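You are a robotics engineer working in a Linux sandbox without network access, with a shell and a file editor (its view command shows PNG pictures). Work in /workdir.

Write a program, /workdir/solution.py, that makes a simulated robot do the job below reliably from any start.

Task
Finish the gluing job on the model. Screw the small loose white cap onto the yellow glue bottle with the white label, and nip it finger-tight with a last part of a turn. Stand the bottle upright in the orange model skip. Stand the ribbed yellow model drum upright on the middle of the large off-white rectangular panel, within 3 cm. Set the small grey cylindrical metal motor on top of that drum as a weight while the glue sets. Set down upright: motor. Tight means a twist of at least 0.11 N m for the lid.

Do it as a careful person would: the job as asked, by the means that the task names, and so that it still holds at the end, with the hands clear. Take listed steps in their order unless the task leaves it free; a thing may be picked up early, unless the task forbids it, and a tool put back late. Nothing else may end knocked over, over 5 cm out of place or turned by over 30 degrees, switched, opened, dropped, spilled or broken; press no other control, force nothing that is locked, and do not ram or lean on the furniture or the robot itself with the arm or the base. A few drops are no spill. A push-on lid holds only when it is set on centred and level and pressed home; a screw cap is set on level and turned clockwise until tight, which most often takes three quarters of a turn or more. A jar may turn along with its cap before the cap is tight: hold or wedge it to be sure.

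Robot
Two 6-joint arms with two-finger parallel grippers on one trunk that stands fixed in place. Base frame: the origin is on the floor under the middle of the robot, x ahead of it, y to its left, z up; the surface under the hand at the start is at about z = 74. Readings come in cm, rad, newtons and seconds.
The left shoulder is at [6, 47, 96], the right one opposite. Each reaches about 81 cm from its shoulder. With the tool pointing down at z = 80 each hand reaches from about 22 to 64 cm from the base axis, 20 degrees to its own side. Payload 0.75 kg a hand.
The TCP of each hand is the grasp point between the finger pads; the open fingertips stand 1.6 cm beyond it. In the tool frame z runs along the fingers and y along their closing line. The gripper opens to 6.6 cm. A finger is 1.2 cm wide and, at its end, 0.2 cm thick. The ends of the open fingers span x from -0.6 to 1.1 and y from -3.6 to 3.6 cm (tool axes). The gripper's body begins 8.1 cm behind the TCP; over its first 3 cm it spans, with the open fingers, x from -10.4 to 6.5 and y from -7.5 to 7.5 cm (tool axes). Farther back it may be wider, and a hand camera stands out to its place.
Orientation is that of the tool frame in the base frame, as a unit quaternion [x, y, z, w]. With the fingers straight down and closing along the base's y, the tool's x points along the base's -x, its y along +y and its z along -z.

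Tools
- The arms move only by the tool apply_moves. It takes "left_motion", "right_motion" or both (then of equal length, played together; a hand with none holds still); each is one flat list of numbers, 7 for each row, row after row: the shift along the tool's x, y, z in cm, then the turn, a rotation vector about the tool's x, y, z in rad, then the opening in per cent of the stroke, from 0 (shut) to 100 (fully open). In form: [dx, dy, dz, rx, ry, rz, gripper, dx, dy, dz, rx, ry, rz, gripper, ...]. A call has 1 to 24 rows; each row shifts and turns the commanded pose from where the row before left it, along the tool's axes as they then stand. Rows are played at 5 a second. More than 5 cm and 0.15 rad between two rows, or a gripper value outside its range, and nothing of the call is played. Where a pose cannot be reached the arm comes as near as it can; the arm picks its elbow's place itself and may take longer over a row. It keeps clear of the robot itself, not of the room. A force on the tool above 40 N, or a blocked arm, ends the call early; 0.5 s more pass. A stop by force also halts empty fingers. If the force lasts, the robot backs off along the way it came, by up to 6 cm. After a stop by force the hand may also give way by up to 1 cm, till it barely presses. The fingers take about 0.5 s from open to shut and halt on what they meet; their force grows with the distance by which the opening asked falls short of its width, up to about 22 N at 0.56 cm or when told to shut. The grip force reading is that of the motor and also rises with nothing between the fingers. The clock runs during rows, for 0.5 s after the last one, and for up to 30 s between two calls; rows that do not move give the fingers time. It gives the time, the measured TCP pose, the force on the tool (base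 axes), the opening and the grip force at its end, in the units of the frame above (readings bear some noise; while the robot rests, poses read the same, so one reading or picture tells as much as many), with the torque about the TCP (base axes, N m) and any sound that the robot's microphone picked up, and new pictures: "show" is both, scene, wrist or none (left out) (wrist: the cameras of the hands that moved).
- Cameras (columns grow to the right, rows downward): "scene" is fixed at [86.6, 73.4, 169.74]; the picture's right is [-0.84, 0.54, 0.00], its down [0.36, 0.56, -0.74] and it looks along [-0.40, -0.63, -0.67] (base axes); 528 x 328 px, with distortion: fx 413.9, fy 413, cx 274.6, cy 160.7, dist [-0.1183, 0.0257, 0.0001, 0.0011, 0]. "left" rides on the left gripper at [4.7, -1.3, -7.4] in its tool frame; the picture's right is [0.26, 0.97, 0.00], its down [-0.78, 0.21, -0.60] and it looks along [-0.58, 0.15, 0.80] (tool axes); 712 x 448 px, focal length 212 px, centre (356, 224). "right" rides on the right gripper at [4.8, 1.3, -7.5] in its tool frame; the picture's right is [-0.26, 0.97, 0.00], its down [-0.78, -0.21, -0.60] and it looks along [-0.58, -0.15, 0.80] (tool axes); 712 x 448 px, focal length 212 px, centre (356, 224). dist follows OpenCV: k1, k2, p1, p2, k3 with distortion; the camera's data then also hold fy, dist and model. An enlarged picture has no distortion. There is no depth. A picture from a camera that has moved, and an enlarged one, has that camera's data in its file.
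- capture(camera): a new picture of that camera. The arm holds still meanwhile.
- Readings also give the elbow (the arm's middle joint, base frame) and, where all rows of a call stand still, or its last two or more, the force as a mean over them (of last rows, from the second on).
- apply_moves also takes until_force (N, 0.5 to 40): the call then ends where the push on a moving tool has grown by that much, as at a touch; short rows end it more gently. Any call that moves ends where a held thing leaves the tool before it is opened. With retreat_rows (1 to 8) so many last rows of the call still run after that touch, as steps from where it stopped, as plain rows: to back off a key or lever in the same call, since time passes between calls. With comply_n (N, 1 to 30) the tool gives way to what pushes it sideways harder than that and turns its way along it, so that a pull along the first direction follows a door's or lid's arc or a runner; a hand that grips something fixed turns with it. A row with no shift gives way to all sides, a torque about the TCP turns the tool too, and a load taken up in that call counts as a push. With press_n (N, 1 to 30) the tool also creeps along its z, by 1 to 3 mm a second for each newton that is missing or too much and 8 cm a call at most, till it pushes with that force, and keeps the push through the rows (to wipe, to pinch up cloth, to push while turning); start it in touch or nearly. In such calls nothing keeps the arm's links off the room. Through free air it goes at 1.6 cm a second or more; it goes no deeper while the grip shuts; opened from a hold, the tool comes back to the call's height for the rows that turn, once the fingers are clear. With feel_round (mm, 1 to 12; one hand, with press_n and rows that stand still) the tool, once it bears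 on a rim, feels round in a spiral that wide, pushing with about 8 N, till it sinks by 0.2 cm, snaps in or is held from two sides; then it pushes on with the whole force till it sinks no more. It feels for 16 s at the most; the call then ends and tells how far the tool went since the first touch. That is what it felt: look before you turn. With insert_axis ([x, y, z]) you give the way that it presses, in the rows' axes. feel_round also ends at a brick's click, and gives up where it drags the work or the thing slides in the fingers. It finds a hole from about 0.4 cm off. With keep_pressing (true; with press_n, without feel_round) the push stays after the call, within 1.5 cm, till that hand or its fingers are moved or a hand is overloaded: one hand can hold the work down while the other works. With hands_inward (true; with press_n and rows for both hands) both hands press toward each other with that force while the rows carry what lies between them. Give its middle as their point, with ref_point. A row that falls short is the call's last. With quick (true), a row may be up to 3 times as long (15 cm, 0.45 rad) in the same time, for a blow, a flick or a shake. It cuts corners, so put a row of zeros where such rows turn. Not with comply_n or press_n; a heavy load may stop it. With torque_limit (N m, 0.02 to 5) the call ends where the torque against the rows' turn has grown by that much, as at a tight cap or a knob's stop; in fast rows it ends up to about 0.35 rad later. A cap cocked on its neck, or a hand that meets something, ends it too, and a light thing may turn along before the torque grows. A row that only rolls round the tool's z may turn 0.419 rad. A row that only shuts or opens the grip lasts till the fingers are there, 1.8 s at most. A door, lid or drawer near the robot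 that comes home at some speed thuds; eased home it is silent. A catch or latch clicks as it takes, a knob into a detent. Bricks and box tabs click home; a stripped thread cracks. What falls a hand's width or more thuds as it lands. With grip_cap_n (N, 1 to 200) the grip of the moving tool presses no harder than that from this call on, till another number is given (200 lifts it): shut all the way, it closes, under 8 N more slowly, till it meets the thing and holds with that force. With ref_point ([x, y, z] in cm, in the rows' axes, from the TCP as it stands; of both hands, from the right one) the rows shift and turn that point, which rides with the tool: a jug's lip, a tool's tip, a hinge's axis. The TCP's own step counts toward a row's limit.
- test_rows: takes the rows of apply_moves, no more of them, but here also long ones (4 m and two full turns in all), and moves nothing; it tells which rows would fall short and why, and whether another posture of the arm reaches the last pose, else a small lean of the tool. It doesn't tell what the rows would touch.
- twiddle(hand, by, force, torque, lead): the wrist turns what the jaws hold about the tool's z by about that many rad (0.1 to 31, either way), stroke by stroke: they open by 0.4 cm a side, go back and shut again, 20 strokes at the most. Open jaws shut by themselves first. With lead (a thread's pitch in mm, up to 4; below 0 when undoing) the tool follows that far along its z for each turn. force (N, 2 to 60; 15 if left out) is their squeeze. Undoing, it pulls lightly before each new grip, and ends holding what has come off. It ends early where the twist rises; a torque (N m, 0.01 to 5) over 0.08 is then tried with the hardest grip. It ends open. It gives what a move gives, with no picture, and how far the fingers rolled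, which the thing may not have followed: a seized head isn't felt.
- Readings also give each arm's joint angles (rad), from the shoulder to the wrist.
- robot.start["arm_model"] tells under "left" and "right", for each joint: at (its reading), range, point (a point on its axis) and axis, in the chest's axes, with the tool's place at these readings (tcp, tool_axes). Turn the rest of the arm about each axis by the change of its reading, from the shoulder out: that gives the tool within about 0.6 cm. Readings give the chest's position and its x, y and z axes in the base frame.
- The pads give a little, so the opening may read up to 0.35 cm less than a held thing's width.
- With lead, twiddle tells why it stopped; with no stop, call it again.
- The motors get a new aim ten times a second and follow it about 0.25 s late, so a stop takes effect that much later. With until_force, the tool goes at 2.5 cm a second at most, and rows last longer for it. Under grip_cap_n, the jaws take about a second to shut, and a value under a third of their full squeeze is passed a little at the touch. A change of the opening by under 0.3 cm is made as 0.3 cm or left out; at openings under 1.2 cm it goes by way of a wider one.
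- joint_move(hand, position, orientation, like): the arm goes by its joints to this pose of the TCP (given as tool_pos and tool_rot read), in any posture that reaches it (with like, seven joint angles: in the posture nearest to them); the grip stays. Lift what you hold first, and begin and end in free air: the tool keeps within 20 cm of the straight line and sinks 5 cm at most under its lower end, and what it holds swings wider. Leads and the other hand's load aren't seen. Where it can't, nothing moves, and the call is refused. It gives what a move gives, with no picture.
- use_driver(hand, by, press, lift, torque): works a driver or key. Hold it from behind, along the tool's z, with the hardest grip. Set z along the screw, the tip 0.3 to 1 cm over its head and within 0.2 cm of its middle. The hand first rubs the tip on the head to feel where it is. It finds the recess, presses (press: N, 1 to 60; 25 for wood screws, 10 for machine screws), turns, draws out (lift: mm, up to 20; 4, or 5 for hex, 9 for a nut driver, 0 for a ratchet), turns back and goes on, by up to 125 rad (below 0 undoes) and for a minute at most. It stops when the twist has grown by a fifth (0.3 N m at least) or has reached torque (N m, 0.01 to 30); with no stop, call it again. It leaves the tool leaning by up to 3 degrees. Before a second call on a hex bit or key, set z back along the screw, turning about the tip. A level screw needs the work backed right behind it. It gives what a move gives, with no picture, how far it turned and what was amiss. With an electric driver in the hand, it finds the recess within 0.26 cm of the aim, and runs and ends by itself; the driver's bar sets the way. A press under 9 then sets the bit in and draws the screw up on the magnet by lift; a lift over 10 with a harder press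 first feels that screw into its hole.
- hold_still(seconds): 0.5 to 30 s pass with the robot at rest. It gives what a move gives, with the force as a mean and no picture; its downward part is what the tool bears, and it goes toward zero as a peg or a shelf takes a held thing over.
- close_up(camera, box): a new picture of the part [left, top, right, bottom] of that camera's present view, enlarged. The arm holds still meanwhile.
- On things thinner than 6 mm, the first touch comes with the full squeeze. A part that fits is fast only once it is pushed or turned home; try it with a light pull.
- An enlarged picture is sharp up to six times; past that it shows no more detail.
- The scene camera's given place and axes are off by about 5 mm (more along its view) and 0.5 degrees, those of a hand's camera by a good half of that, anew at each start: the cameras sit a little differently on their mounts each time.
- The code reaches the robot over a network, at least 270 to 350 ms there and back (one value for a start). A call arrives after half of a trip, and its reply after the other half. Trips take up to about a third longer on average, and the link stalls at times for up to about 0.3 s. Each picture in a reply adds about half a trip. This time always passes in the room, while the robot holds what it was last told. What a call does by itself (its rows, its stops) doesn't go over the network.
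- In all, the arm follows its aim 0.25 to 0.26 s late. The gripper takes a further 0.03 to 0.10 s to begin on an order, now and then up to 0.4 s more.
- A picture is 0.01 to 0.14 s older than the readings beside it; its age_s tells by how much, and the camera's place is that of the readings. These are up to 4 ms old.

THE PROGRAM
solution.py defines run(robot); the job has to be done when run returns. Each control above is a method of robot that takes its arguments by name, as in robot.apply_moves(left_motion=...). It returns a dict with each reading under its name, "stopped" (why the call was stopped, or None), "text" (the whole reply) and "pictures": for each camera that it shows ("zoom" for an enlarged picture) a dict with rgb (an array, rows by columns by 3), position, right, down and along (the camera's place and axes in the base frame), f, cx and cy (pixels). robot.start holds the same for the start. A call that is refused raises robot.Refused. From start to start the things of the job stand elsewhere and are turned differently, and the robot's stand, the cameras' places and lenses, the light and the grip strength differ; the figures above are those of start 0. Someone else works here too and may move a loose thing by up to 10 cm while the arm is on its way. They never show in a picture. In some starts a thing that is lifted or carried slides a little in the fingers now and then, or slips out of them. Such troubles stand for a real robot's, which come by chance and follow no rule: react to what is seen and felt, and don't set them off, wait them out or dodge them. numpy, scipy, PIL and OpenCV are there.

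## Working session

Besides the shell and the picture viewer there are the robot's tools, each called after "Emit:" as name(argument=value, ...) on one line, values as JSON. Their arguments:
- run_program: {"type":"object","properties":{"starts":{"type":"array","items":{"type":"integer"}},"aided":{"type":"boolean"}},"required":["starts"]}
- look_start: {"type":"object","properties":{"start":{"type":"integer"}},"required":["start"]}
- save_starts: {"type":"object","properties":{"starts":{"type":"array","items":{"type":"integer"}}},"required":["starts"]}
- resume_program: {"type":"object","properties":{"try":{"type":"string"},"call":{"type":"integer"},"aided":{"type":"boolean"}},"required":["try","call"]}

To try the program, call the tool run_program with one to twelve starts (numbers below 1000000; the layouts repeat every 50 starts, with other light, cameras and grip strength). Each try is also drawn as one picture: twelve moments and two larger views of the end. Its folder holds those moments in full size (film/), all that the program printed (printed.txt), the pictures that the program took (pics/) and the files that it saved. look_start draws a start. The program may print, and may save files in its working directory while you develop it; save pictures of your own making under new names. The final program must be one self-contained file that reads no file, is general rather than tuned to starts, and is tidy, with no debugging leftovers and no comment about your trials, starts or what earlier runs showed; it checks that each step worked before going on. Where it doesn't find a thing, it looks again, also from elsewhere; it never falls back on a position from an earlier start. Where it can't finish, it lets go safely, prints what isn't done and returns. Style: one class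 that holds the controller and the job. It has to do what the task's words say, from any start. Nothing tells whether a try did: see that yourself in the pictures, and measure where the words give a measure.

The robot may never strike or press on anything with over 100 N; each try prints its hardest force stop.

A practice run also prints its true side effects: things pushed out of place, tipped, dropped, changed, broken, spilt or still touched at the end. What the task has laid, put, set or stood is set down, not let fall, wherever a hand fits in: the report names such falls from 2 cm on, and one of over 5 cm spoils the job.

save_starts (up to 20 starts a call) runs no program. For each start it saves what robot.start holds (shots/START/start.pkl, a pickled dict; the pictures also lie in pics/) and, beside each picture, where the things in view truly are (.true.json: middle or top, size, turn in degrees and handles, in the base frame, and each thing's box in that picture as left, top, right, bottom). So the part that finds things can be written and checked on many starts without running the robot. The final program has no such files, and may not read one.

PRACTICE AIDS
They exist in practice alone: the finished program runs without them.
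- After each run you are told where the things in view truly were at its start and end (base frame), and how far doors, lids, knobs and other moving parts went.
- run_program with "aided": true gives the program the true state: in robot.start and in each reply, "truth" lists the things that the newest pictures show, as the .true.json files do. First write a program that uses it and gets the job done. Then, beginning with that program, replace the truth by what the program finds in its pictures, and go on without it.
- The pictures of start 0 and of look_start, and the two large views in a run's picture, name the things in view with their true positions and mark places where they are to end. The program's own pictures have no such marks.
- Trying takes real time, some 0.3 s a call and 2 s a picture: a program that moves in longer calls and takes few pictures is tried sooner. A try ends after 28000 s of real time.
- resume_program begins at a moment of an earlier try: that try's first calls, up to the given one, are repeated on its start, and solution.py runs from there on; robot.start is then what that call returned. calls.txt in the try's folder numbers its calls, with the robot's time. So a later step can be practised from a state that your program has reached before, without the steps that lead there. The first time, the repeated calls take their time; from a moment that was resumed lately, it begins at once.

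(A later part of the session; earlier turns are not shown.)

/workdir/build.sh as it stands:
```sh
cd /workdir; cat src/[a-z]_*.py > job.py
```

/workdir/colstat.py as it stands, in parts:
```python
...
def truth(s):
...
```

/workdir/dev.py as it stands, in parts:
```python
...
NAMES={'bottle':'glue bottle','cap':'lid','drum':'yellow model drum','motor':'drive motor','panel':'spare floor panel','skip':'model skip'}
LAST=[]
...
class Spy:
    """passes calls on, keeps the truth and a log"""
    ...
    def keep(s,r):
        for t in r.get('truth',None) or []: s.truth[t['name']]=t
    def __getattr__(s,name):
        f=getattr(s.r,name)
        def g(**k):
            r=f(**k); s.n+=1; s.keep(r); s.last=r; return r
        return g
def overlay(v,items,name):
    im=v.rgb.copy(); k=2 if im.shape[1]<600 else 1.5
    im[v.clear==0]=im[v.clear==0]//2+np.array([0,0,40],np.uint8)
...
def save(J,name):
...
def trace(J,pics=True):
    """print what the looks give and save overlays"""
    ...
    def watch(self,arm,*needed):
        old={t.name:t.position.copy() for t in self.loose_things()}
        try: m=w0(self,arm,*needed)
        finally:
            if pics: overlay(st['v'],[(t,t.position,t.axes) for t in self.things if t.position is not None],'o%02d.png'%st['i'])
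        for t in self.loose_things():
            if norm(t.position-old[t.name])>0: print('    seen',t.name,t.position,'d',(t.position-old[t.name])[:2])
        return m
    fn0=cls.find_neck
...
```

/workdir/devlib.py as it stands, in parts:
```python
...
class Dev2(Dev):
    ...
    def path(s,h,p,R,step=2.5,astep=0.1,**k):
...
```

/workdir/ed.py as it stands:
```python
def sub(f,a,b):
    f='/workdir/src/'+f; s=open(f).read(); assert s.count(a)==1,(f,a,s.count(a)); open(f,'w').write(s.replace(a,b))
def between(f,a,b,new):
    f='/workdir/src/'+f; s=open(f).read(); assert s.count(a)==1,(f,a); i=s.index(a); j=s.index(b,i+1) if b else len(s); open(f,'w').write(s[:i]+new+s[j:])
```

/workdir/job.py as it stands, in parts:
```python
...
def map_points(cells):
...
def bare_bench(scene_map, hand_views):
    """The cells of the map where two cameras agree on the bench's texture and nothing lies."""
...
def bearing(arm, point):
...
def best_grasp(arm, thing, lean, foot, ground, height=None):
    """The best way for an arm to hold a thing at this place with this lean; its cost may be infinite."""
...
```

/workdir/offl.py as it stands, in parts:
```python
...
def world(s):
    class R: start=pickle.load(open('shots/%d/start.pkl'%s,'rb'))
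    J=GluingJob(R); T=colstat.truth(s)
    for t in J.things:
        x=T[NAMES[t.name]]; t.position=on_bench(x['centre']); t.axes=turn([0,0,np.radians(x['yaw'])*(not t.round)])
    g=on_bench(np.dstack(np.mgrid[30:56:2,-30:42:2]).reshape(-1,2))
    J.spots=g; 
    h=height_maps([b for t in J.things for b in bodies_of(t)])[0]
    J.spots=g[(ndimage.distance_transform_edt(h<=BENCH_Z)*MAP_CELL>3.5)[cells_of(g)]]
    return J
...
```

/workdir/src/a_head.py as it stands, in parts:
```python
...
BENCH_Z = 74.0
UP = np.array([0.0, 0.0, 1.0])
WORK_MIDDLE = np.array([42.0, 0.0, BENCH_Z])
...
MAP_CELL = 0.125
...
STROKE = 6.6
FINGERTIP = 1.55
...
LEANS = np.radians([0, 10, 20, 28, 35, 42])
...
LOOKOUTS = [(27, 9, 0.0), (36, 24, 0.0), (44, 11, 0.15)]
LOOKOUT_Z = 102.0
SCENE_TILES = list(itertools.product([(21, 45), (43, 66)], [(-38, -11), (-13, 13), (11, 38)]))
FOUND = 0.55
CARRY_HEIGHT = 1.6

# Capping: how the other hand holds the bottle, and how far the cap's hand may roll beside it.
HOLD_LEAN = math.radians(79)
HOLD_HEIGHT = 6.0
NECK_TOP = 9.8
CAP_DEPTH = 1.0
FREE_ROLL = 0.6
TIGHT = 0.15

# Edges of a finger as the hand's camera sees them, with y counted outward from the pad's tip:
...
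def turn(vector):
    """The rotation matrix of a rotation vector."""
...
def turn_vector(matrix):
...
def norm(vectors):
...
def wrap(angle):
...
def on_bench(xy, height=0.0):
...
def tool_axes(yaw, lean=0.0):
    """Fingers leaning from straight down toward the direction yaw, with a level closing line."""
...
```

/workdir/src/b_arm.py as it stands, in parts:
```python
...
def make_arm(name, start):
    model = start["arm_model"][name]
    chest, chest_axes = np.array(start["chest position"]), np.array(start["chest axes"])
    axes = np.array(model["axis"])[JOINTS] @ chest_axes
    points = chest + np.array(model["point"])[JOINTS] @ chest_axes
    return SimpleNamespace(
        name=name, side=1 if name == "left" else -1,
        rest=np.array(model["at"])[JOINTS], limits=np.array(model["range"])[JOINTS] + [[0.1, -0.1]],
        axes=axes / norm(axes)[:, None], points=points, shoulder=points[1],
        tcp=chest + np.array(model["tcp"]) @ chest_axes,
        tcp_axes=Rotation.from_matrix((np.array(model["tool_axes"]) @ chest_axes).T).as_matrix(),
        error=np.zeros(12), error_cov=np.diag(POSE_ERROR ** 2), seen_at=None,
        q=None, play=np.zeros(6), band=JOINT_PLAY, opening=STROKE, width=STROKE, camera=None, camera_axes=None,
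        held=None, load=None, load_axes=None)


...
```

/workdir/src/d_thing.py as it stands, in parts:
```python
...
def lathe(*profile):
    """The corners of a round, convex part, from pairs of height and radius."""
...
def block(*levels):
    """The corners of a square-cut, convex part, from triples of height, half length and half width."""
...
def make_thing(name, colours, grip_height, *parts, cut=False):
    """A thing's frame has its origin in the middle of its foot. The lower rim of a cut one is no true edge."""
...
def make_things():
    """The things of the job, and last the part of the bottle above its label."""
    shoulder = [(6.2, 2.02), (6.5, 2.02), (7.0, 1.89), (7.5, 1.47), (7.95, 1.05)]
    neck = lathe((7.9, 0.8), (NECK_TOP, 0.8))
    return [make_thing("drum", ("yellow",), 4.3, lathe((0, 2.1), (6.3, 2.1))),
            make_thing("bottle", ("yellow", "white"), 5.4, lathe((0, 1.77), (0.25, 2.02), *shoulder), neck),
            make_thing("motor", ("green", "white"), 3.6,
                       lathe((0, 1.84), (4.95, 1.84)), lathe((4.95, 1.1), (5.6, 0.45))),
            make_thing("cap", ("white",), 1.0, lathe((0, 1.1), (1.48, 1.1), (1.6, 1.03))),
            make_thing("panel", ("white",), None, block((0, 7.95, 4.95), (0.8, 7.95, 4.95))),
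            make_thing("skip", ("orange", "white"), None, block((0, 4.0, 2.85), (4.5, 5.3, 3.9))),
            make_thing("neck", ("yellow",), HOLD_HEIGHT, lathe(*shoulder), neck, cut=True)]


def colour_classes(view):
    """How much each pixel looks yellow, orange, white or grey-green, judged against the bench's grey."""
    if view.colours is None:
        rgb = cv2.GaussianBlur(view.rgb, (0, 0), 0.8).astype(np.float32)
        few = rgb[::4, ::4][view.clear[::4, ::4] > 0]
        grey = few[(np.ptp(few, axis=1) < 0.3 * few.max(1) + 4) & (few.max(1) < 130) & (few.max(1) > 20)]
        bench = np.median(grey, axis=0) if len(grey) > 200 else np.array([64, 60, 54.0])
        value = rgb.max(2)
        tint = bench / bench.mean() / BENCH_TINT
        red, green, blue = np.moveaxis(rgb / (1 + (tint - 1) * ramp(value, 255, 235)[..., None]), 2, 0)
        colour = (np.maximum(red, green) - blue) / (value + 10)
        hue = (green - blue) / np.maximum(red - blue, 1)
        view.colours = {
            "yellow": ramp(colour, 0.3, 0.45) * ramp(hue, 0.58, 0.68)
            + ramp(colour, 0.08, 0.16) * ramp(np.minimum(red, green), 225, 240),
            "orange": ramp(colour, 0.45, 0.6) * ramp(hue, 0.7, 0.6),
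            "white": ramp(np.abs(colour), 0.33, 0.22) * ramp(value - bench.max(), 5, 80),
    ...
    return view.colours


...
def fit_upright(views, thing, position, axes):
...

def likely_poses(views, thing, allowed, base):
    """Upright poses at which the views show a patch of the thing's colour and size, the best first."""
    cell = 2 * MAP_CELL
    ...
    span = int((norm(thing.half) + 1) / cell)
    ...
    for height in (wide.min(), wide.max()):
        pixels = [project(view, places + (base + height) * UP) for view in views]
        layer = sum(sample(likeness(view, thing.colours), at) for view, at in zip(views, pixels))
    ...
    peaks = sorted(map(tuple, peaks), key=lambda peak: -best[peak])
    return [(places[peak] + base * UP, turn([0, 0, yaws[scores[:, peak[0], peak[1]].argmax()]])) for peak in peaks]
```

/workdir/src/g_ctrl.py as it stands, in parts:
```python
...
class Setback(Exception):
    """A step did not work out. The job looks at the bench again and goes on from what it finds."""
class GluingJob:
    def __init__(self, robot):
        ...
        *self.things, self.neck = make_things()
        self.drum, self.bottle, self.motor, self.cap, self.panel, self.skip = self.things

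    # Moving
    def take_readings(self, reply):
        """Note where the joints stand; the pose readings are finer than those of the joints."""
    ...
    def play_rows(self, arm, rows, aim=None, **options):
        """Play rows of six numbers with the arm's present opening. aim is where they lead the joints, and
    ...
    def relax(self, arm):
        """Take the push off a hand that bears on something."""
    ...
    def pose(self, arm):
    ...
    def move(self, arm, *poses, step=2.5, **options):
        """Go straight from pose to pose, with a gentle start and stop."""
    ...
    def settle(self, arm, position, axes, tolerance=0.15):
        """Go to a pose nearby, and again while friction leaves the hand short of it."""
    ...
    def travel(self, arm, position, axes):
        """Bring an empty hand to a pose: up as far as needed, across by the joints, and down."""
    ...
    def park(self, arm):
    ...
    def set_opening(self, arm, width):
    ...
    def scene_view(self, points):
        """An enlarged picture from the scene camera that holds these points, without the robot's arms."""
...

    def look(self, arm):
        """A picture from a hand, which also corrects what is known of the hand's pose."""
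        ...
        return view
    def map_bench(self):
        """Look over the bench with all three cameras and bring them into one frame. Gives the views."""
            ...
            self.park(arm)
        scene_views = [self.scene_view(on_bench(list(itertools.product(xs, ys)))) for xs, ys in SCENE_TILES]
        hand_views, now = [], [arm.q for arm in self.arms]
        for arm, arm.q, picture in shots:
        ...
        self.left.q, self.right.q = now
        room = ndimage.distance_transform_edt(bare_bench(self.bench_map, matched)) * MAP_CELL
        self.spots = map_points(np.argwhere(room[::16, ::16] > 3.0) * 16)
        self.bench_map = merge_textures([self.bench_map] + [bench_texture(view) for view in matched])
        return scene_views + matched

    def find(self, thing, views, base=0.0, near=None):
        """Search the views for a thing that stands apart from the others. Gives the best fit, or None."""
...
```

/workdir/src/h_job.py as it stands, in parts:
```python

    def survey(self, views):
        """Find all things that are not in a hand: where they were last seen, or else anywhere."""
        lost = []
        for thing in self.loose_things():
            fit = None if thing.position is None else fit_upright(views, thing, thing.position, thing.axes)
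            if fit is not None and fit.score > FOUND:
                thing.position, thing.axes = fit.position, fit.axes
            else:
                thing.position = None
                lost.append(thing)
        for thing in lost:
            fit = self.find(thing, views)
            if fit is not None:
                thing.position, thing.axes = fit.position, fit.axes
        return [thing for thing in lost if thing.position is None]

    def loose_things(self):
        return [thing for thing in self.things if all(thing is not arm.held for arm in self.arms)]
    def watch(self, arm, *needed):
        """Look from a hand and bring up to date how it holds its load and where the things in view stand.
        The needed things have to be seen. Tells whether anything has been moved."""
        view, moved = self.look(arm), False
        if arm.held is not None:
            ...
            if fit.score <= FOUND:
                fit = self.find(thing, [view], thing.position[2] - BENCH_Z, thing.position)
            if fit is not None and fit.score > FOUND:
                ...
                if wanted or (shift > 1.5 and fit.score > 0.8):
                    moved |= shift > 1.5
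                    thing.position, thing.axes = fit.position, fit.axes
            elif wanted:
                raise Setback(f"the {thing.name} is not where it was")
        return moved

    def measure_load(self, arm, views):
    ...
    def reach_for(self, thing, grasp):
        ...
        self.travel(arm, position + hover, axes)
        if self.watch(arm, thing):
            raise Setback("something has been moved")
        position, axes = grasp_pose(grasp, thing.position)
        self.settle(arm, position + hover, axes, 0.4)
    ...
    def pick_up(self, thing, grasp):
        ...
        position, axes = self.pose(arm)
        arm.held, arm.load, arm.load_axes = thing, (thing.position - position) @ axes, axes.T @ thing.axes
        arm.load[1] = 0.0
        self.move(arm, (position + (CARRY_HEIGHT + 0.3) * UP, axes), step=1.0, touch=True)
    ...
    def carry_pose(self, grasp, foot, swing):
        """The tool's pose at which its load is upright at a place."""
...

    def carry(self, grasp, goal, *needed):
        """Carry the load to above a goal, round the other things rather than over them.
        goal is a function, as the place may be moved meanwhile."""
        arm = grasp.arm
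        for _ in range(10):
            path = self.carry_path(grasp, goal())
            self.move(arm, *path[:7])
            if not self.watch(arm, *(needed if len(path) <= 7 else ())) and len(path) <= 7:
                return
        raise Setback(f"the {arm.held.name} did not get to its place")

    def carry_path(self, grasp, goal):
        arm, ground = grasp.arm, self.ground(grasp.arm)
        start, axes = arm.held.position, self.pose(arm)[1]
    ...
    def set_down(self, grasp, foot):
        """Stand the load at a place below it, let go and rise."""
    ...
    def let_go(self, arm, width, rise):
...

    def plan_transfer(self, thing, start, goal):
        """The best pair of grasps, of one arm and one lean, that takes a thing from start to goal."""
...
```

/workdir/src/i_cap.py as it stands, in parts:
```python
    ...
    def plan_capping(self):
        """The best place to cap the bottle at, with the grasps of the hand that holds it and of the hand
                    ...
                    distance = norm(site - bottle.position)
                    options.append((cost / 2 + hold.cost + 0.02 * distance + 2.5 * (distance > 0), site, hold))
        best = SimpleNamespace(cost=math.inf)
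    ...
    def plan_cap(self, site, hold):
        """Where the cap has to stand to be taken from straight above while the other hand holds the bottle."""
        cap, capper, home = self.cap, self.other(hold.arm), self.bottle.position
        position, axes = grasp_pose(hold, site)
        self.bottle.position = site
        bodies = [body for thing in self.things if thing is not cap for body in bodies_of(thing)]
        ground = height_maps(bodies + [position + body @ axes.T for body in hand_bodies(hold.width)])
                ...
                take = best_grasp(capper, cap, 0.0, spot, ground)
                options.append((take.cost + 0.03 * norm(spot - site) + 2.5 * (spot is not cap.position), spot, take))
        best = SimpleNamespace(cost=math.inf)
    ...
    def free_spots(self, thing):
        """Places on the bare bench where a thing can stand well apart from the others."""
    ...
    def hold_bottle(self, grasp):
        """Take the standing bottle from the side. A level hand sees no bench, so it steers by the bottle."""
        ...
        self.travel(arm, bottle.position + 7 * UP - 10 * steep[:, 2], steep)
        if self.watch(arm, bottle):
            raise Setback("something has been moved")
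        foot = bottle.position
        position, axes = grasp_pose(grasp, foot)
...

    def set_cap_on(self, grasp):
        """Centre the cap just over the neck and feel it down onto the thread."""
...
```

```bash
cd /workdir && python3 - <<'EOF'
from ed import *
sub('a_head.py','TIGHT = 0.15\n','STOP_TORQUE = 0.15\nNIP_TORQUE = 0.24\n')
sub('a_head.py','CARRY_HEIGHT = 1.6\n','CARRY_HEIGHT = 1.6\nSKIP_FLOOR = 0.7\nRELAY_COST = 2.5\n')
sub('b_arm.py','held=None, load=None, load_axes=None)','held=None, grasp=None, load=None, load_axes=None)')
# things: supports first
between('d_thing.py','    return [make_thing("drum"','def colour_classes','''    return [make_thing("panel", ("white",), None, block((0, 7.95, 4.95), (0.8, 7.95, 4.95))),
            make_thing("skip", ("orange", "white"), None, block((0, 4.0, 2.85), (4.5, 5.3, 3.9))),
            make_thing("drum", ("yellow",), 4.3, lathe((0, 2.1), (6.3, 2.1))),
            make_thing("bottle", ("yellow", "white"), 5.4, lathe((0, 1.77), (0.25, 2.02), *shoulder), neck),
            make_thing("motor", ("green", "white"), 3.6,
                       lathe((0, 1.84), (4.95, 1.84)), lathe((4.95, 1.1), (5.6, 0.45))),
            make_thing("cap", ("white",), 1.0, lathe((0, 1.1), (1.48, 1.1), (1.6, 1.03))),
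            make_thing("neck", ("yellow",), HOLD_HEIGHT, lathe(*shoulder), neck, cut=True)]


''')
sub('d_thing.py','def likely_poses(views, thing, allowed, base):\n    """Upright poses at','def likely_poses(views, thing, allowed):\n    """Upright poses on the bench at')
sub('d_thing.py','places + (base + height) * UP','places + height * UP')
sub('d_thing.py','(places[peak] + base * UP, turn(','(places[peak], turn(')
sub('g_ctrl.py','''        self.drum, self.bottle, self.motor, self.cap, self.panel, self.skip = self.things
''','''        self.panel, self.skip, self.drum, self.bottle, self.motor, self.cap = self.things
        self.capped = False
''')
sub('g_ctrl.py','''        room = ndimage.distance_transform_edt(bare_bench(self.bench_map, matched)) * MAP_CELL
        self.spots = map_points(np.argwhere(room[::16, ::16] > 3.0) * 16)
''','''        bare = bare_bench(self.bench_map, matched)
        room, inland = (ndimage.distance_transform_edt(area)[::16, ::16] * MAP_CELL
                        for area in (bare, ndimage.binary_fill_holes(bare)))
        self.spots = map_points(np.argwhere((room > 3.0) & (inland > 4.5)) * 16)
''')
sub('g_ctrl.py','''        scene_views = [self.scene_view(on_bench(list(itertools.product(xs, ys)))) for xs, ys in SCENE_TILES]
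        hand_views, now''','''        scene_views = self.scene_views()
        hand_views, now''')
sub('g_ctrl.py','''    def look(self, arm):''','''    def scene_views(self):
        return [self.scene_view(on_bench(list(itertools.product(xs, ys)))) for xs, ys in SCENE_TILES]

    def hand_views(self, height):
        """Pictures of the bench from both hands, which then go back to rest."""
        views = []
        for arm in self.arms:
            for x, y, lean in LOOKOUTS:
                self.travel(arm, np.array([x, y * arm.side, height]), tool_axes(0, lean))
                views.append(self.look(arm))
            self.park(arm)
        return views

    def look(self, arm):''')
between('g_ctrl.py','    def find(',None,'''    def footing(self, thing, place):
        """A place at the height of what a thing would stand on there."""
        for support, floor in ((self.panel, self.panel.height), (self.skip, SKIP_FLOOR)):
            if thing.round and support.position is not None:
                if (np.abs((place - support.position) @ support.axes)[:2] < support.half).all():
                    return on_bench(place, floor)
        return on_bench(place)

    def find(self, thing, views, near=None):
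        """Search the views for an upright thing, apart from the others or where the job puts it on one.
        Gives the best fit, or None."""
        def allowed(places):
            result = norm(places[..., :2] - (WORK_MIDDLE if near is None else near)[:2]) < (42 if near is None else 14)
            for other in self.things:
                if other is not thing and thing.round and other.round and other.position is not None:
                    result &= norm(places[..., :2] - other.position[:2]) > other.half[0] + 0.5
            return result
        poses = [(self.footing(thing, place), axes) for place, axes in likely_poses(views, thing, allowed)[:5]]
        if thing.round and self.carrier(thing).position is not None:
            poses.append((self.goal(thing), np.eye(3)))
        fits = [fit_upright(views, thing, *pose) for pose in poses]
        return max((fit for fit in fits if fit.score > FOUND), key=lambda fit: fit.score, default=None)

''')
between('h_job.py','    def survey(','    def loose_things','''    def survey(self, views):
        """Find all things: where they were last seen, or else anywhere. Gives those that were not found."""
        lost = []
        for thing in self.things:
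            fit = None if thing.position is None else fit_upright(views, thing, thing.position, thing.axes)
            if fit is not None and fit.score > FOUND:
                thing.position, thing.axes = fit.position, fit.axes
            else:
                thing.position = None
                lost.append(thing)
        for thing in lost:
            fit = self.find(thing, views)
            if fit is not None:
                thing.position, thing.axes = fit.position, fit.axes
        return [thing for thing in lost if thing.position is None]

''')
sub('h_job.py','fit = self.find(thing, [view], thing.position[2] - BENCH_Z, thing.position)','fit = self.find(thing, [view], thing.position)')
sub('h_job.py','''        arm.held, arm.load, arm.load_axes = thing, (thing.position - position) @ axes, axes.T @ thing.axes
''','''        arm.held, arm.grasp = thing, grasp
        arm.load, arm.load_axes = (thing.position - position) @ axes, axes.T @ thing.axes
''')
between('h_job.py','    def plan_transfer(',None,'''    def plan_transfer(self, thing, start, goal, grounds=None):
        """The best pair of grasps, of one arm and one lean, that takes a thing from start to goal."""
        best = SimpleNamespace(cost=math.inf)
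        for arm, ground in zip(self.arms, grounds or [self.ground(self.left, thing, hands=False)] * 2):
            for lean in LEANS:
                if 3 * lean >= best.cost:
                    break
                take = best_grasp(arm, thing, lean, start, ground)
                if take.cost + 3 * lean < best.cost:
                    leave = best_grasp(arm, thing, lean, goal, ground)
                    if take.cost + leave.cost + 3 * lean < best.cost:
                        best = SimpleNamespace(cost=take.cost + leave.cost + 3 * lean, take=take, leave=leave)
        return best

    def transfer(self, thing, plan, goal, *needed):
        self.park(self.other(plan.take.arm))
        self.pick_up(thing, plan.take)
        self.carry(plan.leave, goal, *needed)
        self.set_down(plan.leave, goal())

    def deliver(self, thing):
        """Bring a thing to its goal, or to a place on the way from which another grasp takes it there."""
        start, goal = thing.position, self.goal(thing)
        grounds = [self.ground(self.left, thing, hands=False)] * 2
        best, stop = self.plan_transfer(thing, start, goal, grounds), None
        cost = best.cost
        spots = self.free_spots(thing)[::2]
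        detours = 0.03 * (norm(spots - start) + norm(spots - goal) - norm(goal - start))
        for index in np.argsort(detours):
            if RELAY_COST + detours[index] < cost and norm(spots[index] - start) > 3:
                first = self.plan_transfer(thing, start, spots[index], grounds)
                total = RELAY_COST + detours[index] + first.cost
                total += self.plan_transfer(thing, spots[index], goal, grounds).cost if total < cost else 0
                if total < cost:
                    cost, best, stop = total, first, spots[index]
        if cost == math.inf:
            raise Setback(f"there is no room to move the {thing.name}")
        if stop is None:
            self.transfer(thing, best, lambda: self.goal(thing), self.carrier(thing))
        else:
            self.transfer(thing, best, lambda: stop)

''')
between('i_cap.py','    def set_cap_on(',None,'''    def capping_grasp(self, hold):
        """The grasp of the cap on the neck, rolled so that its strokes keep clear of the holding hand."""
        arm, foot = self.other(hold.arm), self.bottle.position
        swing = wrap(bearing(hold.arm, foot) + hold.swing - bearing(arm, foot))
        limit = arm.limits[5, 1] - FREE_ROLL - 0.05
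        return SimpleNamespace(arm=arm, lean=0.0, swing=np.clip(swing, -limit, limit) + FREE_ROLL, width=3.4)

    def set_cap_on(self, grasp):
        """Centre the cap just over the neck, feel it down onto the thread and leave it there."""
        arm = grasp.arm

        def over_neck(gap):
            return self.carry_pose(grasp, self.bottle.position + (NECK_TOP + gap) * UP, grasp.swing)
        for attempt in range(12):
            self.move(arm, over_neck(0.4), step=0.6)
            self.watch(arm, self.bottle)
            if norm((self.cap.position - self.bottle.position)[:2]) < 0.18 + 0.02 * attempt:
                self.play_rows(arm, [[0] * 6] * 3, press_n=8, feel_round=4)
                position, axes = self.pose(arm)
                if (position + axes @ arm.load - self.bottle.position)[2] < NECK_TOP - 0.5 * CAP_DEPTH:
                    arm.held, self.cap.position, self.cap.axes = None, self.goal(self.cap), np.eye(3)
                    return
            self.move(arm, over_neck(1.3), step=0.8, touch=True)
        raise Setback("the cap did not go onto the neck")

    def stroke_start(self, grasp):
        foot = self.bottle.position
        return foot + (NECK_TOP - 0.7 + FINGERTIP) * UP, tool_axes(bearing(grasp.arm, foot) + grasp.swing)

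    def tighten(self, grasp):
        """Turn the cap clockwise, stroke by stroke, till its twist stops the wrist; then nip it."""
        arm, start = grasp.arm, self.stroke_start(grasp)
        for _ in range(14):
            self.relax(arm)
            self.set_opening(arm, grasp.width)
            self.roll(arm, turn_vector(self.pose(arm)[1].T @ start[1])[2], 0.3)
            self.settle(arm, *start, tolerance=0.3)
            self.set_opening(arm, 0.0)
            if abs(arm.width - 2 * self.cap.half[0]) > 0.4:
                raise Setback("the cap has left the neck")
            if self.roll(arm, 2 * FREE_ROLL, 0.1, torque_limit=STOP_TORQUE) or self.twist(arm) > NIP_TORQUE:
                for _ in range(6):
                    self.roll(arm, 0.05, 0.05)
                    if self.twist(arm) > NIP_TORQUE and self.twist(arm, fresh=True) > NIP_TORQUE:
                        return
        raise Setback("the cap does not get tight")

    def twist(self, arm, fresh=False):
        """The torque against a clockwise turn of a hand that points down."""
        if fresh:
            self.take_readings(self.robot.hold_still(seconds=0.5))
        return self.reading[arm.name + "_wrist_torque"][2]

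    def cap_bottle(self):
        """Bring bottle and cap to where both hands can work, or if they are there, screw the cap on."""
        bottle, cap = self.bottle, self.cap
        plan = self.plan_capping()
        if plan.cost == math.inf:
            raise Setback("there is no room to cap the bottle")
        if plan.bottle_move is not None:
            return self.transfer(bottle, plan.bottle_move, lambda: plan.site)
        if plan.cap_move is not None:
            return self.transfer(cap, plan.cap_move, lambda: plan.spot)
        holder, grasp = plan.hold.arm, self.capping_grasp(plan.hold)
        self.park(grasp.arm)
        self.hold_bottle(plan.hold)
        if self.in_place(cap):
            grasp.arm.opening = grasp.width
            position, axes = self.stroke_start(grasp)
            self.travel(grasp.arm, position + 3 * UP, axes)
            self.watch(grasp.arm, bottle)
        else:
            self.pick_up(cap, plan.take)
            self.carry(grasp, lambda: bottle.position + NECK_TOP * UP, bottle)
            self.set_cap_on(grasp)
        self.tighten(grasp)
        self.capped, self.things = True, self.things[:-1]
        bottle.parts[1] = cap.parts[0] + (NECK_TOP - CAP_DEPTH - 0.3) * UP
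        bottle.height = bottle.parts[1][:, 2].max()
        self.let_go(grasp.arm, grasp.width, 4.0)
        self.park(grasp.arm)
        self.let_go(holder, STROKE, 7.0)
        self.park(holder)

''')
sub('i_cap.py','''2.5 * (distance > 0)''','''RELAY_COST * (distance > 0)''')
sub('i_cap.py','''2.5 * (spot is not cap.position)''','''RELAY_COST * (spot is not cap.position)''')
sub('i_cap.py','''        cap, capper, home = self.cap, self.other(hold.arm), self.bottle.position
''','''        cap, capper, home = self.cap, self.other(hold.arm), self.bottle.position
        if self.in_place(cap):
            return SimpleNamespace(cost=0.0, site=site, hold=hold, cap_move=None)
''')
open('/workdir/src/j_main.py','w').write('''    # The job

    def carrier(self, thing):
        """What a thing is to end on or in."""
        return {"cap": self.bottle, "bottle": self.skip, "drum": self.panel, "motor": self.drum}[thing.name]

    def goal(self, thing):
        carrier = self.carrier(thing)
        height = {"cap": NECK_TOP - CAP_DEPTH, "bottle": SKIP_FLOOR}.get(thing.name, carrier.height)
        return carrier.position + height * UP

    def in_place(self, thing):
        if thing.position is None or self.carrier(thing).position is None:
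            return False
        offset = thing.position - self.goal(thing)
        return abs(offset[2]) < 0.5 and norm(offset) < (1.0 if self.carrier(thing).round else 2.0)

    def open_steps(self):
        """What is not done yet, in its order."""
        steps = [(self.capped, "screw the cap on", self.cap_bottle)]
        steps += [(self.in_place(thing), f"stand the {thing.name} on the {self.carrier(thing).name}",
                   functools.partial(self.deliver, thing)) for thing in (self.bottle, self.drum, self.motor)]
        return [(words, step) for done, words, step in steps if not done]

    def take_stock(self):
        """Find all things from the scene camera; look from the hands as well while any is missing."""
        views = self.scene_views()
        lost = self.survey(views)
        for height in (LOOKOUT_Z, LOOKOUT_Z - 7):
            if lost:
                close = self.hand_views(height)
                lost = self.survey(views + close) and self.survey(close)
        if lost:
            raise Setback("not found: " + ", ".join(thing.name for thing in lost))

    def put_aside(self, arm):
        """Stand the load on the nearest free place."""
        thing, ground = arm.held, self.ground(arm)
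        spots = self.free_spots(thing)
        for spot in spots[np.argsort(norm(spots - thing.position))]:
            grasp = best_grasp(arm, thing, arm.grasp.lean, spot, ground)
            if grasp.cost < 1.5:
                self.carry(grasp, lambda: spot)
                return self.set_down(grasp, spot)

    def clear_hands(self):
        """Stand down what a hand still holds, and bring both hands to rest, the upper one first."""
        for arm in sorted(self.arms, key=lambda arm: -self.pose(arm)[0][2]):
            if arm.held is not None and arm.width > 2 * arm.held.half[0] - 0.9:
                self.put_aside(arm)
            if arm.opening == 0:
                self.let_go(arm, min(STROKE, arm.width + 2.4), 5.0)
            self.park(arm)

    def run(self):
        known = not self.survey(self.map_bench())
        for _ in range(12):
            try:
                if known:
                    for _ in range(12):
                        for _, step in self.open_steps()[:1]:
                            step()
                self.clear_hands()
                self.take_stock()
                if not self.open_steps():
                    return
                known = True
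            except Setback as setback:
                print("Setback:", setback)
                known = False
        print("Not done:", "; ".join(words for words, _ in self.open_steps()))


def run(robot):
    GluingJob(robot).run()
''')
EOF
sh build.sh; python3 -c "import job"; sed -i 's/np.mgrid\[30:56:2/np.mgrid[32:56:2/' offl.py; export OMP_NUM_THREADS=1; (python3 t13.py 0 20 > /tmp/p1 2>&1 &  python3 t13.py 20 40 > /tmp/p2 2>&1; wait); cat /tmp/p1 /tmp/p2 | awk '{print $1,$2,$3,$4}' | tr '\n' ';'
cat > solution.py <<'EOF'
import sys; sys.path.insert(0,'/workdir')
from dev import *
def run(robot): devrun(robot)
EOF
cat >> dev.py <<'EOF'
def devrun(robot,pics=False,J=None):
    import io,contextlib,traceback
    R=Spy(robot) if J is None else J.robot; J=J or GluingJob(R); trace(J,pics); cls=type(J); brief=[]
    def wrapm(name,sv=False):
        f=getattr(cls,name)
        def g(self,*a,**k):
            if sv: save(self,'J%03d.pkl'%self.robot.n)
            d=' '.join(getattr(x,'name','') for x in a); print('==',name,d,'call',self.robot.n,'t',self.reading['time_s'])
            if name=='transfer':
                p=a[1]; s='%s %s l%d c%.1f %s>%s'%(a[0].name,p.take.arm.name[0],np.degrees(p.take.lean),p.cost,a[0].position[:2].round(),a[2]()[:2].round()); print('  ',s); brief.append(s)
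            try: r=f(self,*a,**k)
            except Setback as e:
                if not getattr(e,'seen',0):
                    e.seen=1; brief.append('!! %s @%d: %s'%(name,self.robot.n,e)); print(brief[-1]); traceback.print_exc(file=sys.stdout)
                    pickle.dump(LAST,open('last%03d.pkl'%self.robot.n,'wb'))
                raise
            if name in('set_cap_on','tighten','take_stock'): brief.append('%s@%d'%(name,self.robot.n))
            return r
        setattr(cls,name,g)
    for n in('cap_bottle','deliver','clear_hands','take_stock'): wrapm(n,True)
    for n in('transfer','hold_bottle','pick_up','carry','set_down','set_cap_on','tighten','put_aside'): wrapm(n)
    roll0=cls.roll
    def roll(self,arm,angle,step,**k):
        r=roll0(self,arm,angle,step,**k); c=self.robot.truth.get('lid',{})
        if angle>0: print('    roll %.2f'%angle,'stop' if r else '','T',self.twist(arm),'q6 %.2f'%arm.q[5],'grip',self.reading[arm.name+'_grip_force'],'tip',self.pose(arm)[0]-self.bottle.position-FINGERTIP*UP)
        return r
    cls.roll=roll
    with open('log.txt','w') as f, contextlib.redirect_stdout(f):
        try: J.run() if J.bench_map is None else J.work(False)
        except Exception as e: traceback.print_exc(file=f); brief.append('CRASH %r'%e); save(J,'crash.pkl')
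    print(' | '.join(brief)); print('open:',[w for w,_ in J.open_steps()])
EOF
```

```text
0 5.5s cost 7.2;1 3.2s cost 6.5;2 1.4s cost 3.8;3 4.3s cost 3.8;4 3.8s cost 5.6;5 3.6s cost 4.2;6 3.5s cost 6.9;7 4.2s cost 4.5;8 6.5s cost 7.0;9 6.2s cost 7.5;10 5.1s cost 6.3;11 5.9s cost 6.9;12 3.5s cost 7.2;13 5.1s cost 8.3;14 7.2s cost 6.6;15 7.0s cost 7.0;16 2.9s cost 5.2;17 5.5s cost 7.0;18 7.5s cost 6.5;19 6.1s cost 5.8;20 7.6s cost 4.5;21 6.8s cost 5.9;22 5.8s cost 6.9;23 7.5s cost 4.7;24 4.4s cost 6.2;25 3.6s cost 7.7;26 6.1s cost 6.5;27 3.5s cost 7.0;28 6.9s cost 6.9;29 2.1s cost 7.1;30 4.0s cost 7.1;31 1.9s cost 3.6;32 4.3s cost 6.4;33 3.8s cost 5.1;34 3.6s cost 7.1;35 4.0s cost 7.1;36 2.0s cost 3.7;37 5.1s cost 3.4;38 2.8s cost 7.7;39 4.1s cost 5.3;
```

Emit:
run_program(starts=[3], aided=true)

```text
start 3: the program ran to its end; ended at 419 s after 229 calls; force stops 0; side effects: none; picture: runs/023_start3/film.png
truly, at the start (base frame, cm): glue bottle middle [39.7, -16.7, 78.9], turned -26.0 degrees; model skip middle [50.1, -16.8, 76.3], turned 12.0 degrees; yellow model drum middle [45.5, -28.3, 77.1], turned 31.0 degrees; spare floor panel middle [45.3, 24.5, 74.4], turned -180.0 degrees; drive motor middle [35.9, 10.4, 76.8], turned -97.0 degrees; lid middle [49.0, 2.0, 74.8], turned -90.0 degrees
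truly, at the end (base frame, cm): glue bottle middle [49.7, -17.0, 79.3], turned -33.0 degrees; model skip middle [50.1, -16.8, 76.3], turned 12.0 degrees; yellow model drum middle [45.5, 24.4, 77.9], turned 101.0 degrees; spare floor panel middle [45.3, 24.5, 74.4], turned -180.0 degrees; drive motor middle [45.5, 24.5, 83.9], turned -75.0 degrees; near cab door middle [27.5, -74.5, 89.9], turned to 0.0 degrees (shut 0.0, open 80.0); lid middle [49.7, -17.0, 83.7], turned -97.0 degrees; stray screw middle [51.4, 34.3, 74.2], turned -111.0 degrees; spare wheel middle [57.0, -44.5, 75.1], turned -90.0 degrees; far cab door middle [44.9, -74.5, 89.9], turned to 0.0 degrees (shut 0.0, open 80.0); loading ramp middle [57.0, 47.7, 74.6], turned -90.0 degrees; truck front wheels middle [36.2, -76.5, 78.3], turned to -0.0 degrees (shut 0.0, open 360.0); green battery middle [58.0, -55.0, 75.0], turned -86.0 degrees
truly, parts that move: near cab door turns from 0 (shut) to 80 (open) degrees: 0 at the start, 0 to 0 on the way, 0 at the end; far cab door turns from 0 (shut) to 80 (open) degrees: 0 at the start, 0 to 0 on the way, 0 at the end; truck front wheels turns from 0 (shut) to 360 (open) degrees: -0 at the start, -0 to -0 on the way, -0 at the end
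cap r l28 c1.8 [49.  2.]>[ 34. -28.] | set_cap_on@77 | tighten@108 | bottle r l0 c0.0 [ 40. -17.]>[ 50. -17.] | drum r l0 c0.0 [ 45. -29.]>[30. -2.] | drum l l0 c0.0 [30. -2.]>[45. 24.] | motor l l0 c0.0 [36. 10.]>[45. 24.] | take_stock@229
open: []
```

View /workdir/runs/023_start3/film.png

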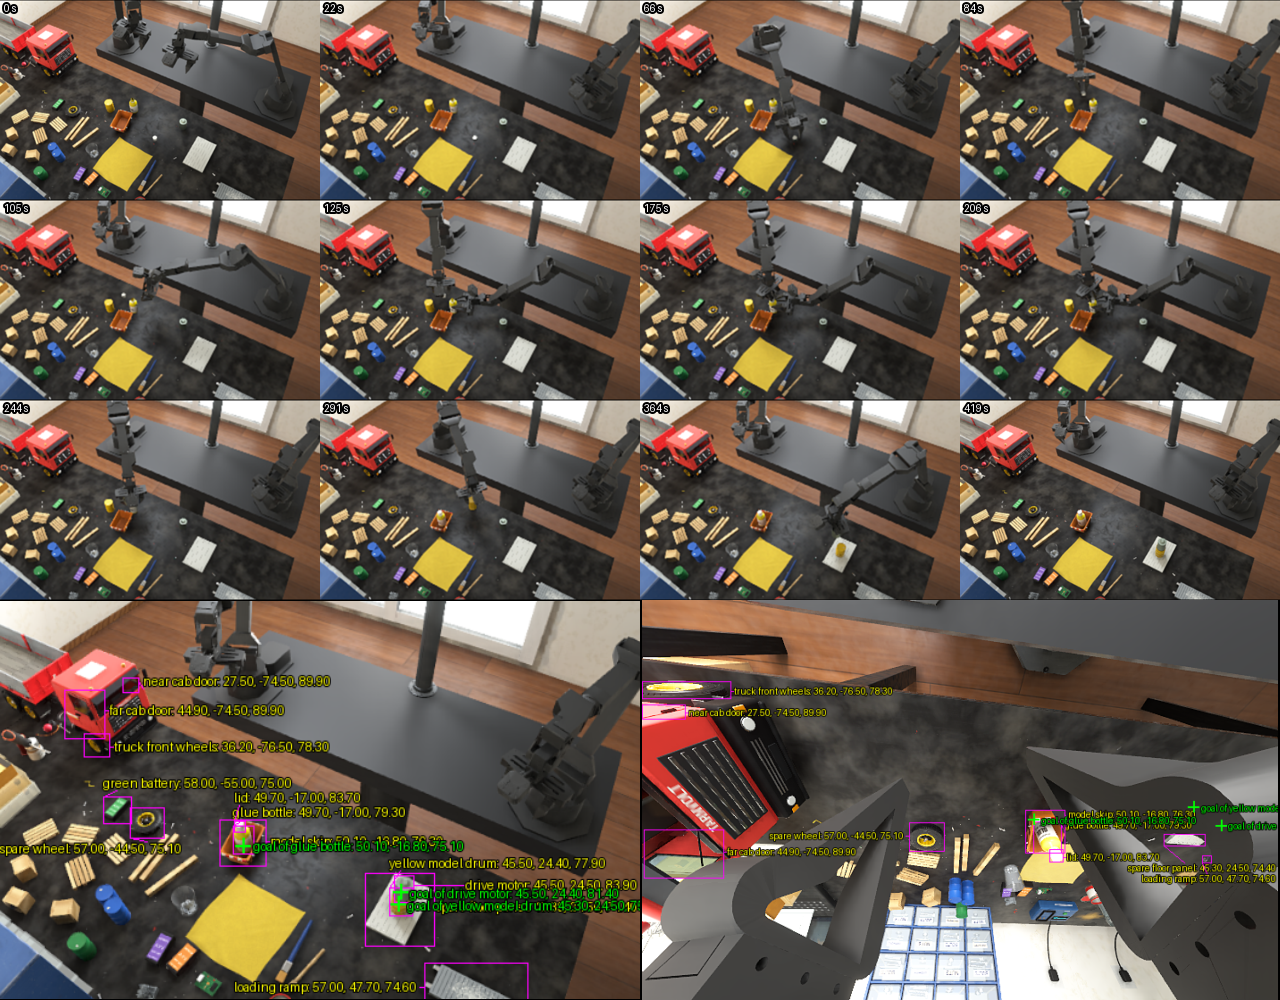

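```bash
cd /workdir && grep -v "^  look" runs/023_start3/log.txt | sed -n '22,200p' | cut -c1-150
```

```text
    neck call 56 [ 39.62 -17.01  73.99] d [ 0.04 -0.06  0.05] score 0.82 cam [34.76 -9.99 77.61]
== pick_up cap  call 58 t 117.7
    seen cap [ 34.22 -27.95  74.  ] d [ 0.   -0.02]
    seen cap [ 34.22 -27.95  74.  ] d [-0. -0.]
    load cap [ 0.18 -0.01  1.73] d [ 0.08 -0.01 -0.05] tilt [-0.18  0.54] z 75.66 true [75.6, 77.2] 0 score 0.96 w 2.04
== carry   bottle call 70 t 133.0
    load cap [ 0.19 -0.01  1.71] d [ 0.01 -0.   -0.02] tilt [0.15 0.33] z 84.99 true [84.9, 86.5] 0 score 0.96 w 2.04
    load cap [ 0.18 -0.02  1.73] d [-0.02 -0.01  0.01] tilt [ 0.11 -0.4 ] z 87.78 true [87.6, 89.2] 0 score 0.98 w 2.04
    seen bottle [ 39.56 -17.02  74.  ] d [ 0.11 -0.02]
== set_cap_on  call 74 t 140.3
    load cap [ 0.18 -0.    1.7 ] d [ 0.01  0.01 -0.02] tilt [0.44 0.17] z 84.20 true [84.1, 85.7] 0 score 0.74 w 2.04
    seen bottle [ 39.55 -17.06  74.  ] d [-0.   -0.04]
== tighten  call 77 t 163.3
    roll 0.00  T 0.13 q6 1.22 grip 0.1 tip [-0.28  0.07  8.92]
    roll 1.20  T -0.01 q6 2.41 grip 26.7 tip [-0.06  0.13  9.15]
    roll 1.20  T 0.08 q6 2.42 grip 27.2 tip [-0.02  0.1   9.13]
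    roll 1.20  T 0.04 q6 2.42 grip 26.4 tip [0.01 0.06 9.12]
    roll 1.20  T 0.1 q6 2.41 grip 26.8 tip [0.03 0.07 9.11]
    roll 1.20 stop T -0.22 q6 1.51 grip 26.5 tip [0.05 0.08 9.1 ]
    roll 0.05  T 0.27 q6 1.52 grip 27.3 tip [0.06 0.07 9.11]
    roll 0.05  T 0.39 q6 1.56 grip 26.8 tip [0.04 0.07 9.11]
saved J116.pkl at call 116
== deliver bottle call 116 t 235.9
== transfer bottle   skip call 116 t 235.9
   bottle r l0 c0.0 [ 40. -17.]>[ 50. -17.]
== pick_up bottle  call 116 t 235.9
    seen bottle [ 39.68 -17.06  74.  ] d [0.13 0.  ]
    seen bottle [ 39.66 -17.06  74.  ] d [-0.02 -0.  ]
    load bottle [0.41 0.01 6.3 ] d [-0.    0.01 -0.15] tilt [ 0.51 -0.64] z 76.05 true [75.9, 85.7] 0 score 0.93 w 3.88
== carry   skip call 128 t 253.5
    load bottle [0.46 0.02 6.  ] d [ 0.05  0.01 -0.31] tilt [-0.16  0.73] z 79.82 true [79.3, 89.2] 1 score 0.72 w 3.88
    seen skip [ 49.61 -17.18  74.  ] d [-0.25 -0.04]
== set_down   call 130 t 257.0
    load bottle [-0.09  0.03  6.28] d [-0.54  0.01  0.29] tilt [ 2.18 -3.06] z 75.38 true [75.2, 85.0] 0 score 0.74 w 3.88
    seen bottle [ 49.47 -17.34  74.7 ] d [-0.43 -0.28]
saved J139.pkl at call 139
== deliver drum call 139 t 270.1
== transfer drum   call 139 t 270.1
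   drum r l0 c0.0 [ 45. -29.]>[30. -2.]
== pick_up drum  call 139 t 270.1
    seen drum [ 45.2  -28.66  74.  ] d [-0.02  0.05]
    seen drum [ 45.21 -28.68  74.  ] d [ 0.   -0.02]
    load drum [0.28 0.   4.92] d [ 0.03  0.   -0.11] tilt [ 0.19 -0.13] z 76.26 true [76.1, 82.4] 0 score 0.97 w 4.05
== carry   call 148 t 283.5
    load drum [0.28 0.   4.9 ] d [ 0.    0.   -0.01] tilt [-0.03 -0.69] z 75.83 true [75.7, 82.0] 0 score 0.97 w 4.05
    load drum [0.28 0.   4.9 ] d [-0.   -0.   -0.01] tilt [-0.33 -0.41] z 75.59 true [75.4, 81.7] 1 score 0.97 w 4.05
    load drum [0.28 0.01 4.89] d [ 0.    0.   -0.01] tilt [-0.21 -0.26] z 75.53 true [75.3, 81.7] 1 score 0.98 w 4.05
== set_down   call 154 t 294.0
    load drum [0.28 0.01 4.89] d [-0.01  0.   -0.01] tilt [ 0.1  -0.41] z 74.47 true [74.3, 80.6] 0 score 0.98 w 4.05
    seen drum [30.11 -1.87 74.  ] d [0.04 0.06]
saved J162.pkl at call 162
== deliver drum call 162 t 304.8
== transfer drum   panel call 162 t 304.8
   drum l l0 c0.0 [30. -2.]>[45. 24.]
== pick_up drum  call 163 t 309.9
    seen drum [30.14 -1.81 74.  ] d [0.03 0.06]
    seen drum [30.16 -1.83 74.  ] d [ 0.02 -0.02]
    load drum [0.14 0.01 5.07] d [ 0.05  0.01 -0.07] tilt [-0.07 -0.19] z 75.96 true [75.8, 82.2] 0 score 0.98 w 4.1
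== carry   panel call 174 t 327.2
    load drum [0.13 0.01 5.06] d [-0.01  0.   -0.01] tilt [-0.19 -0.06] z 75.44 true [75.3, 81.6] 0 score 0.98 w 4.1
    load drum [0.14 0.01 5.06] d [ 0. -0. -0.] tilt [-0.15  0.26] z 76.13 true [76.0, 82.3] 1 score 0.97 w 4.1
    load drum [0.1  0.   5.07] d [-0.03 -0.    0.01] tilt [-0.67 -0.09] z 76.63 true [76.5, 82.8] 1 score 0.98 w 4.1
    seen panel [44.99 24.46 74.  ] d [-0.02  0.1 ]
== set_down   call 180 t 337.1
    load drum [0.1  0.   5.07] d [-0. -0. -0.] tilt [ 0.1  -0.09] z 75.38 true [75.2, 81.6] 1 score 1.00 w 4.1
    seen drum [45.13 24.38 74.8 ] d [0.05 0.03]
saved J188.pkl at call 188
== deliver motor call 188 t 348.2
== transfer motor   drum call 188 t 348.2
   motor l l0 c0.0 [36. 10.]>[45. 24.]
== pick_up motor  call 188 t 348.2
    seen motor [35.66 10.2  74.  ] d [ 0.02 -0.03]
    seen motor [35.67 10.2  74.  ] d [ 0.01 -0.01]
    load motor [0.08 0.01 4.5 ] d [-0.32  0.01  0.08] tilt [-2.23 -1.63] z 75.71 true [75.8, 81.4] 0 score 0.91 w 3.52
== carry   drum call 196 t 360.5
    load motor [0.34 0.01 4.35] d [ 0.26 -0.01 -0.15] tilt [0.65 1.95] z 82.71 true [82.5, 88.3] 3 score 0.83 w 3.52
    load motor [0.36 0.03 4.32] d [ 0.02  0.02 -0.03] tilt [-0.21  0.1 ] z 82.69 true [82.5, 88.2] 1 score 0.81 w 3.52
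    seen drum [45.1  24.41 74.8 ] d [-0.03  0.03]
== set_down   call 200 t 367.3
    load motor [0.36 0.02 4.29] d [ 0.   -0.01 -0.03] tilt [-0.45 -0.41] z 81.92 true [81.7, 87.4] 1 score 0.83 w 3.52
    seen motor [45.35 24.37 81.1 ] d [ 0.09 -0.04]
saved J208.pkl at call 208
== clear_hands  call 208 t 378.5
saved J209.pkl at call 209
== take_stock  call 209 t 382.6
```

```bash
cd /workdir && python3 - <<'EOF'
from ed import *
sub('a_head.py','SKIP_FLOOR = 0.7','SKIP_FLOOR = 0.4')
between('h_job.py','    def carry(self','    def carry_path','''    def carry(self, grasp, goal, *needed):
        """Carry the load to above a goal, round the other things rather than over them, and look on the
        way. goal is a function, as each look may correct it."""
        arm = grasp.arm
        for _ in range(10):
            path = self.carry_path(grasp, goal())
            self.move(arm, *path[:7])
            self.watch(arm, *(needed if len(path) <= 7 else ()))
            if len(path) <= 7:
                return
        raise Setback(f"the {arm.held.name} did not get to its place")

''')
sub('h_job.py','''        The needed things have to be seen. Tells whether anything has been moved."""
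        view, moved = self.look(arm), False''','''        The needed things have to be seen, and none may have been moved."""
        view = self.look(arm)''')
sub('h_job.py','''                    moved |= shift > 1.5
                    thing.position, thing.axes = fit.position, fit.axes
            elif wanted:
                raise Setback(f"the {thing.name} is not where it was")
        return moved
''','''                    thing.position, thing.axes = fit.position, fit.axes
                    if shift > 1.5:
                        raise Setback(f"the {thing.name} has been moved")
            elif wanted:
                raise Setback(f"the {thing.name} is not where it was")
''')
s=open('src/h_job.py').read().replace('''        if self.watch(arm, thing):
            raise Setback("something has been moved")
''','''        self.watch(arm, thing)
'''); open('src/h_job.py','w').write(s)
sub('i_cap.py','''        if self.watch(arm, bottle):
            raise Setback("something has been moved")
''','''        self.watch(arm, bottle)
''')
s=open('dev.py').read()
s=s.replace("old={t.name:t.position.copy() for t in self.loose_things()}","old={t.name:t.position.copy() for t in self.loose_things()}; m=None")
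s=s.replace("""        for t in self.loose_things():
            if norm(t.position-old[t.name])>0: print('    seen',t.name,t.position,'d',(t.position-old[t.name])[:2])
        return m""","""            for t in self.loose_things():
                if norm(t.position-old[t.name])>0: print('    seen',t.name,t.position,'d',(t.position-old[t.name])[:2],'true',self.robot.truth.get(NAMES[t.name],{}).get('centre'))
        return m""")
s=s.replace("""            r=f(**k); s.n+=1; s.keep(r); s.last=r; return r""","""            r=f(**k); s.n+=1; s.keep(r); s.last=r
            if r.get('stopped') or r.get('sound') or 'sound' in r['text']: print('      call',s.n,name,'STOP',r.get('stopped'),[l for l in r['text'].split('\\n') if 'sound' in l or 'heard' in l])
            return r""")
s=s.replace("""            if t['name'] in s.truth""","")
s=s.replace("""        for t in r.get('truth',None) or []: s.truth[t['name']]=t""","""        for t in r.get('truth',None) or []:
            o=s.truth.get(t['name'])
            if o and t['name'] in NAMES.values() and (norm(np.subtract(o['centre'],t['centre']))>1 or abs(o['tilt']-t['tilt'])>4): print('      truth',s.n,t['name'],o['centre'],'>',t['centre'],'tilt',t['tilt'])
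            s.truth[t['name']]=t""")
open('dev.py','w').write(s)
EOF
sh build.sh
```

```text
(no output)
```

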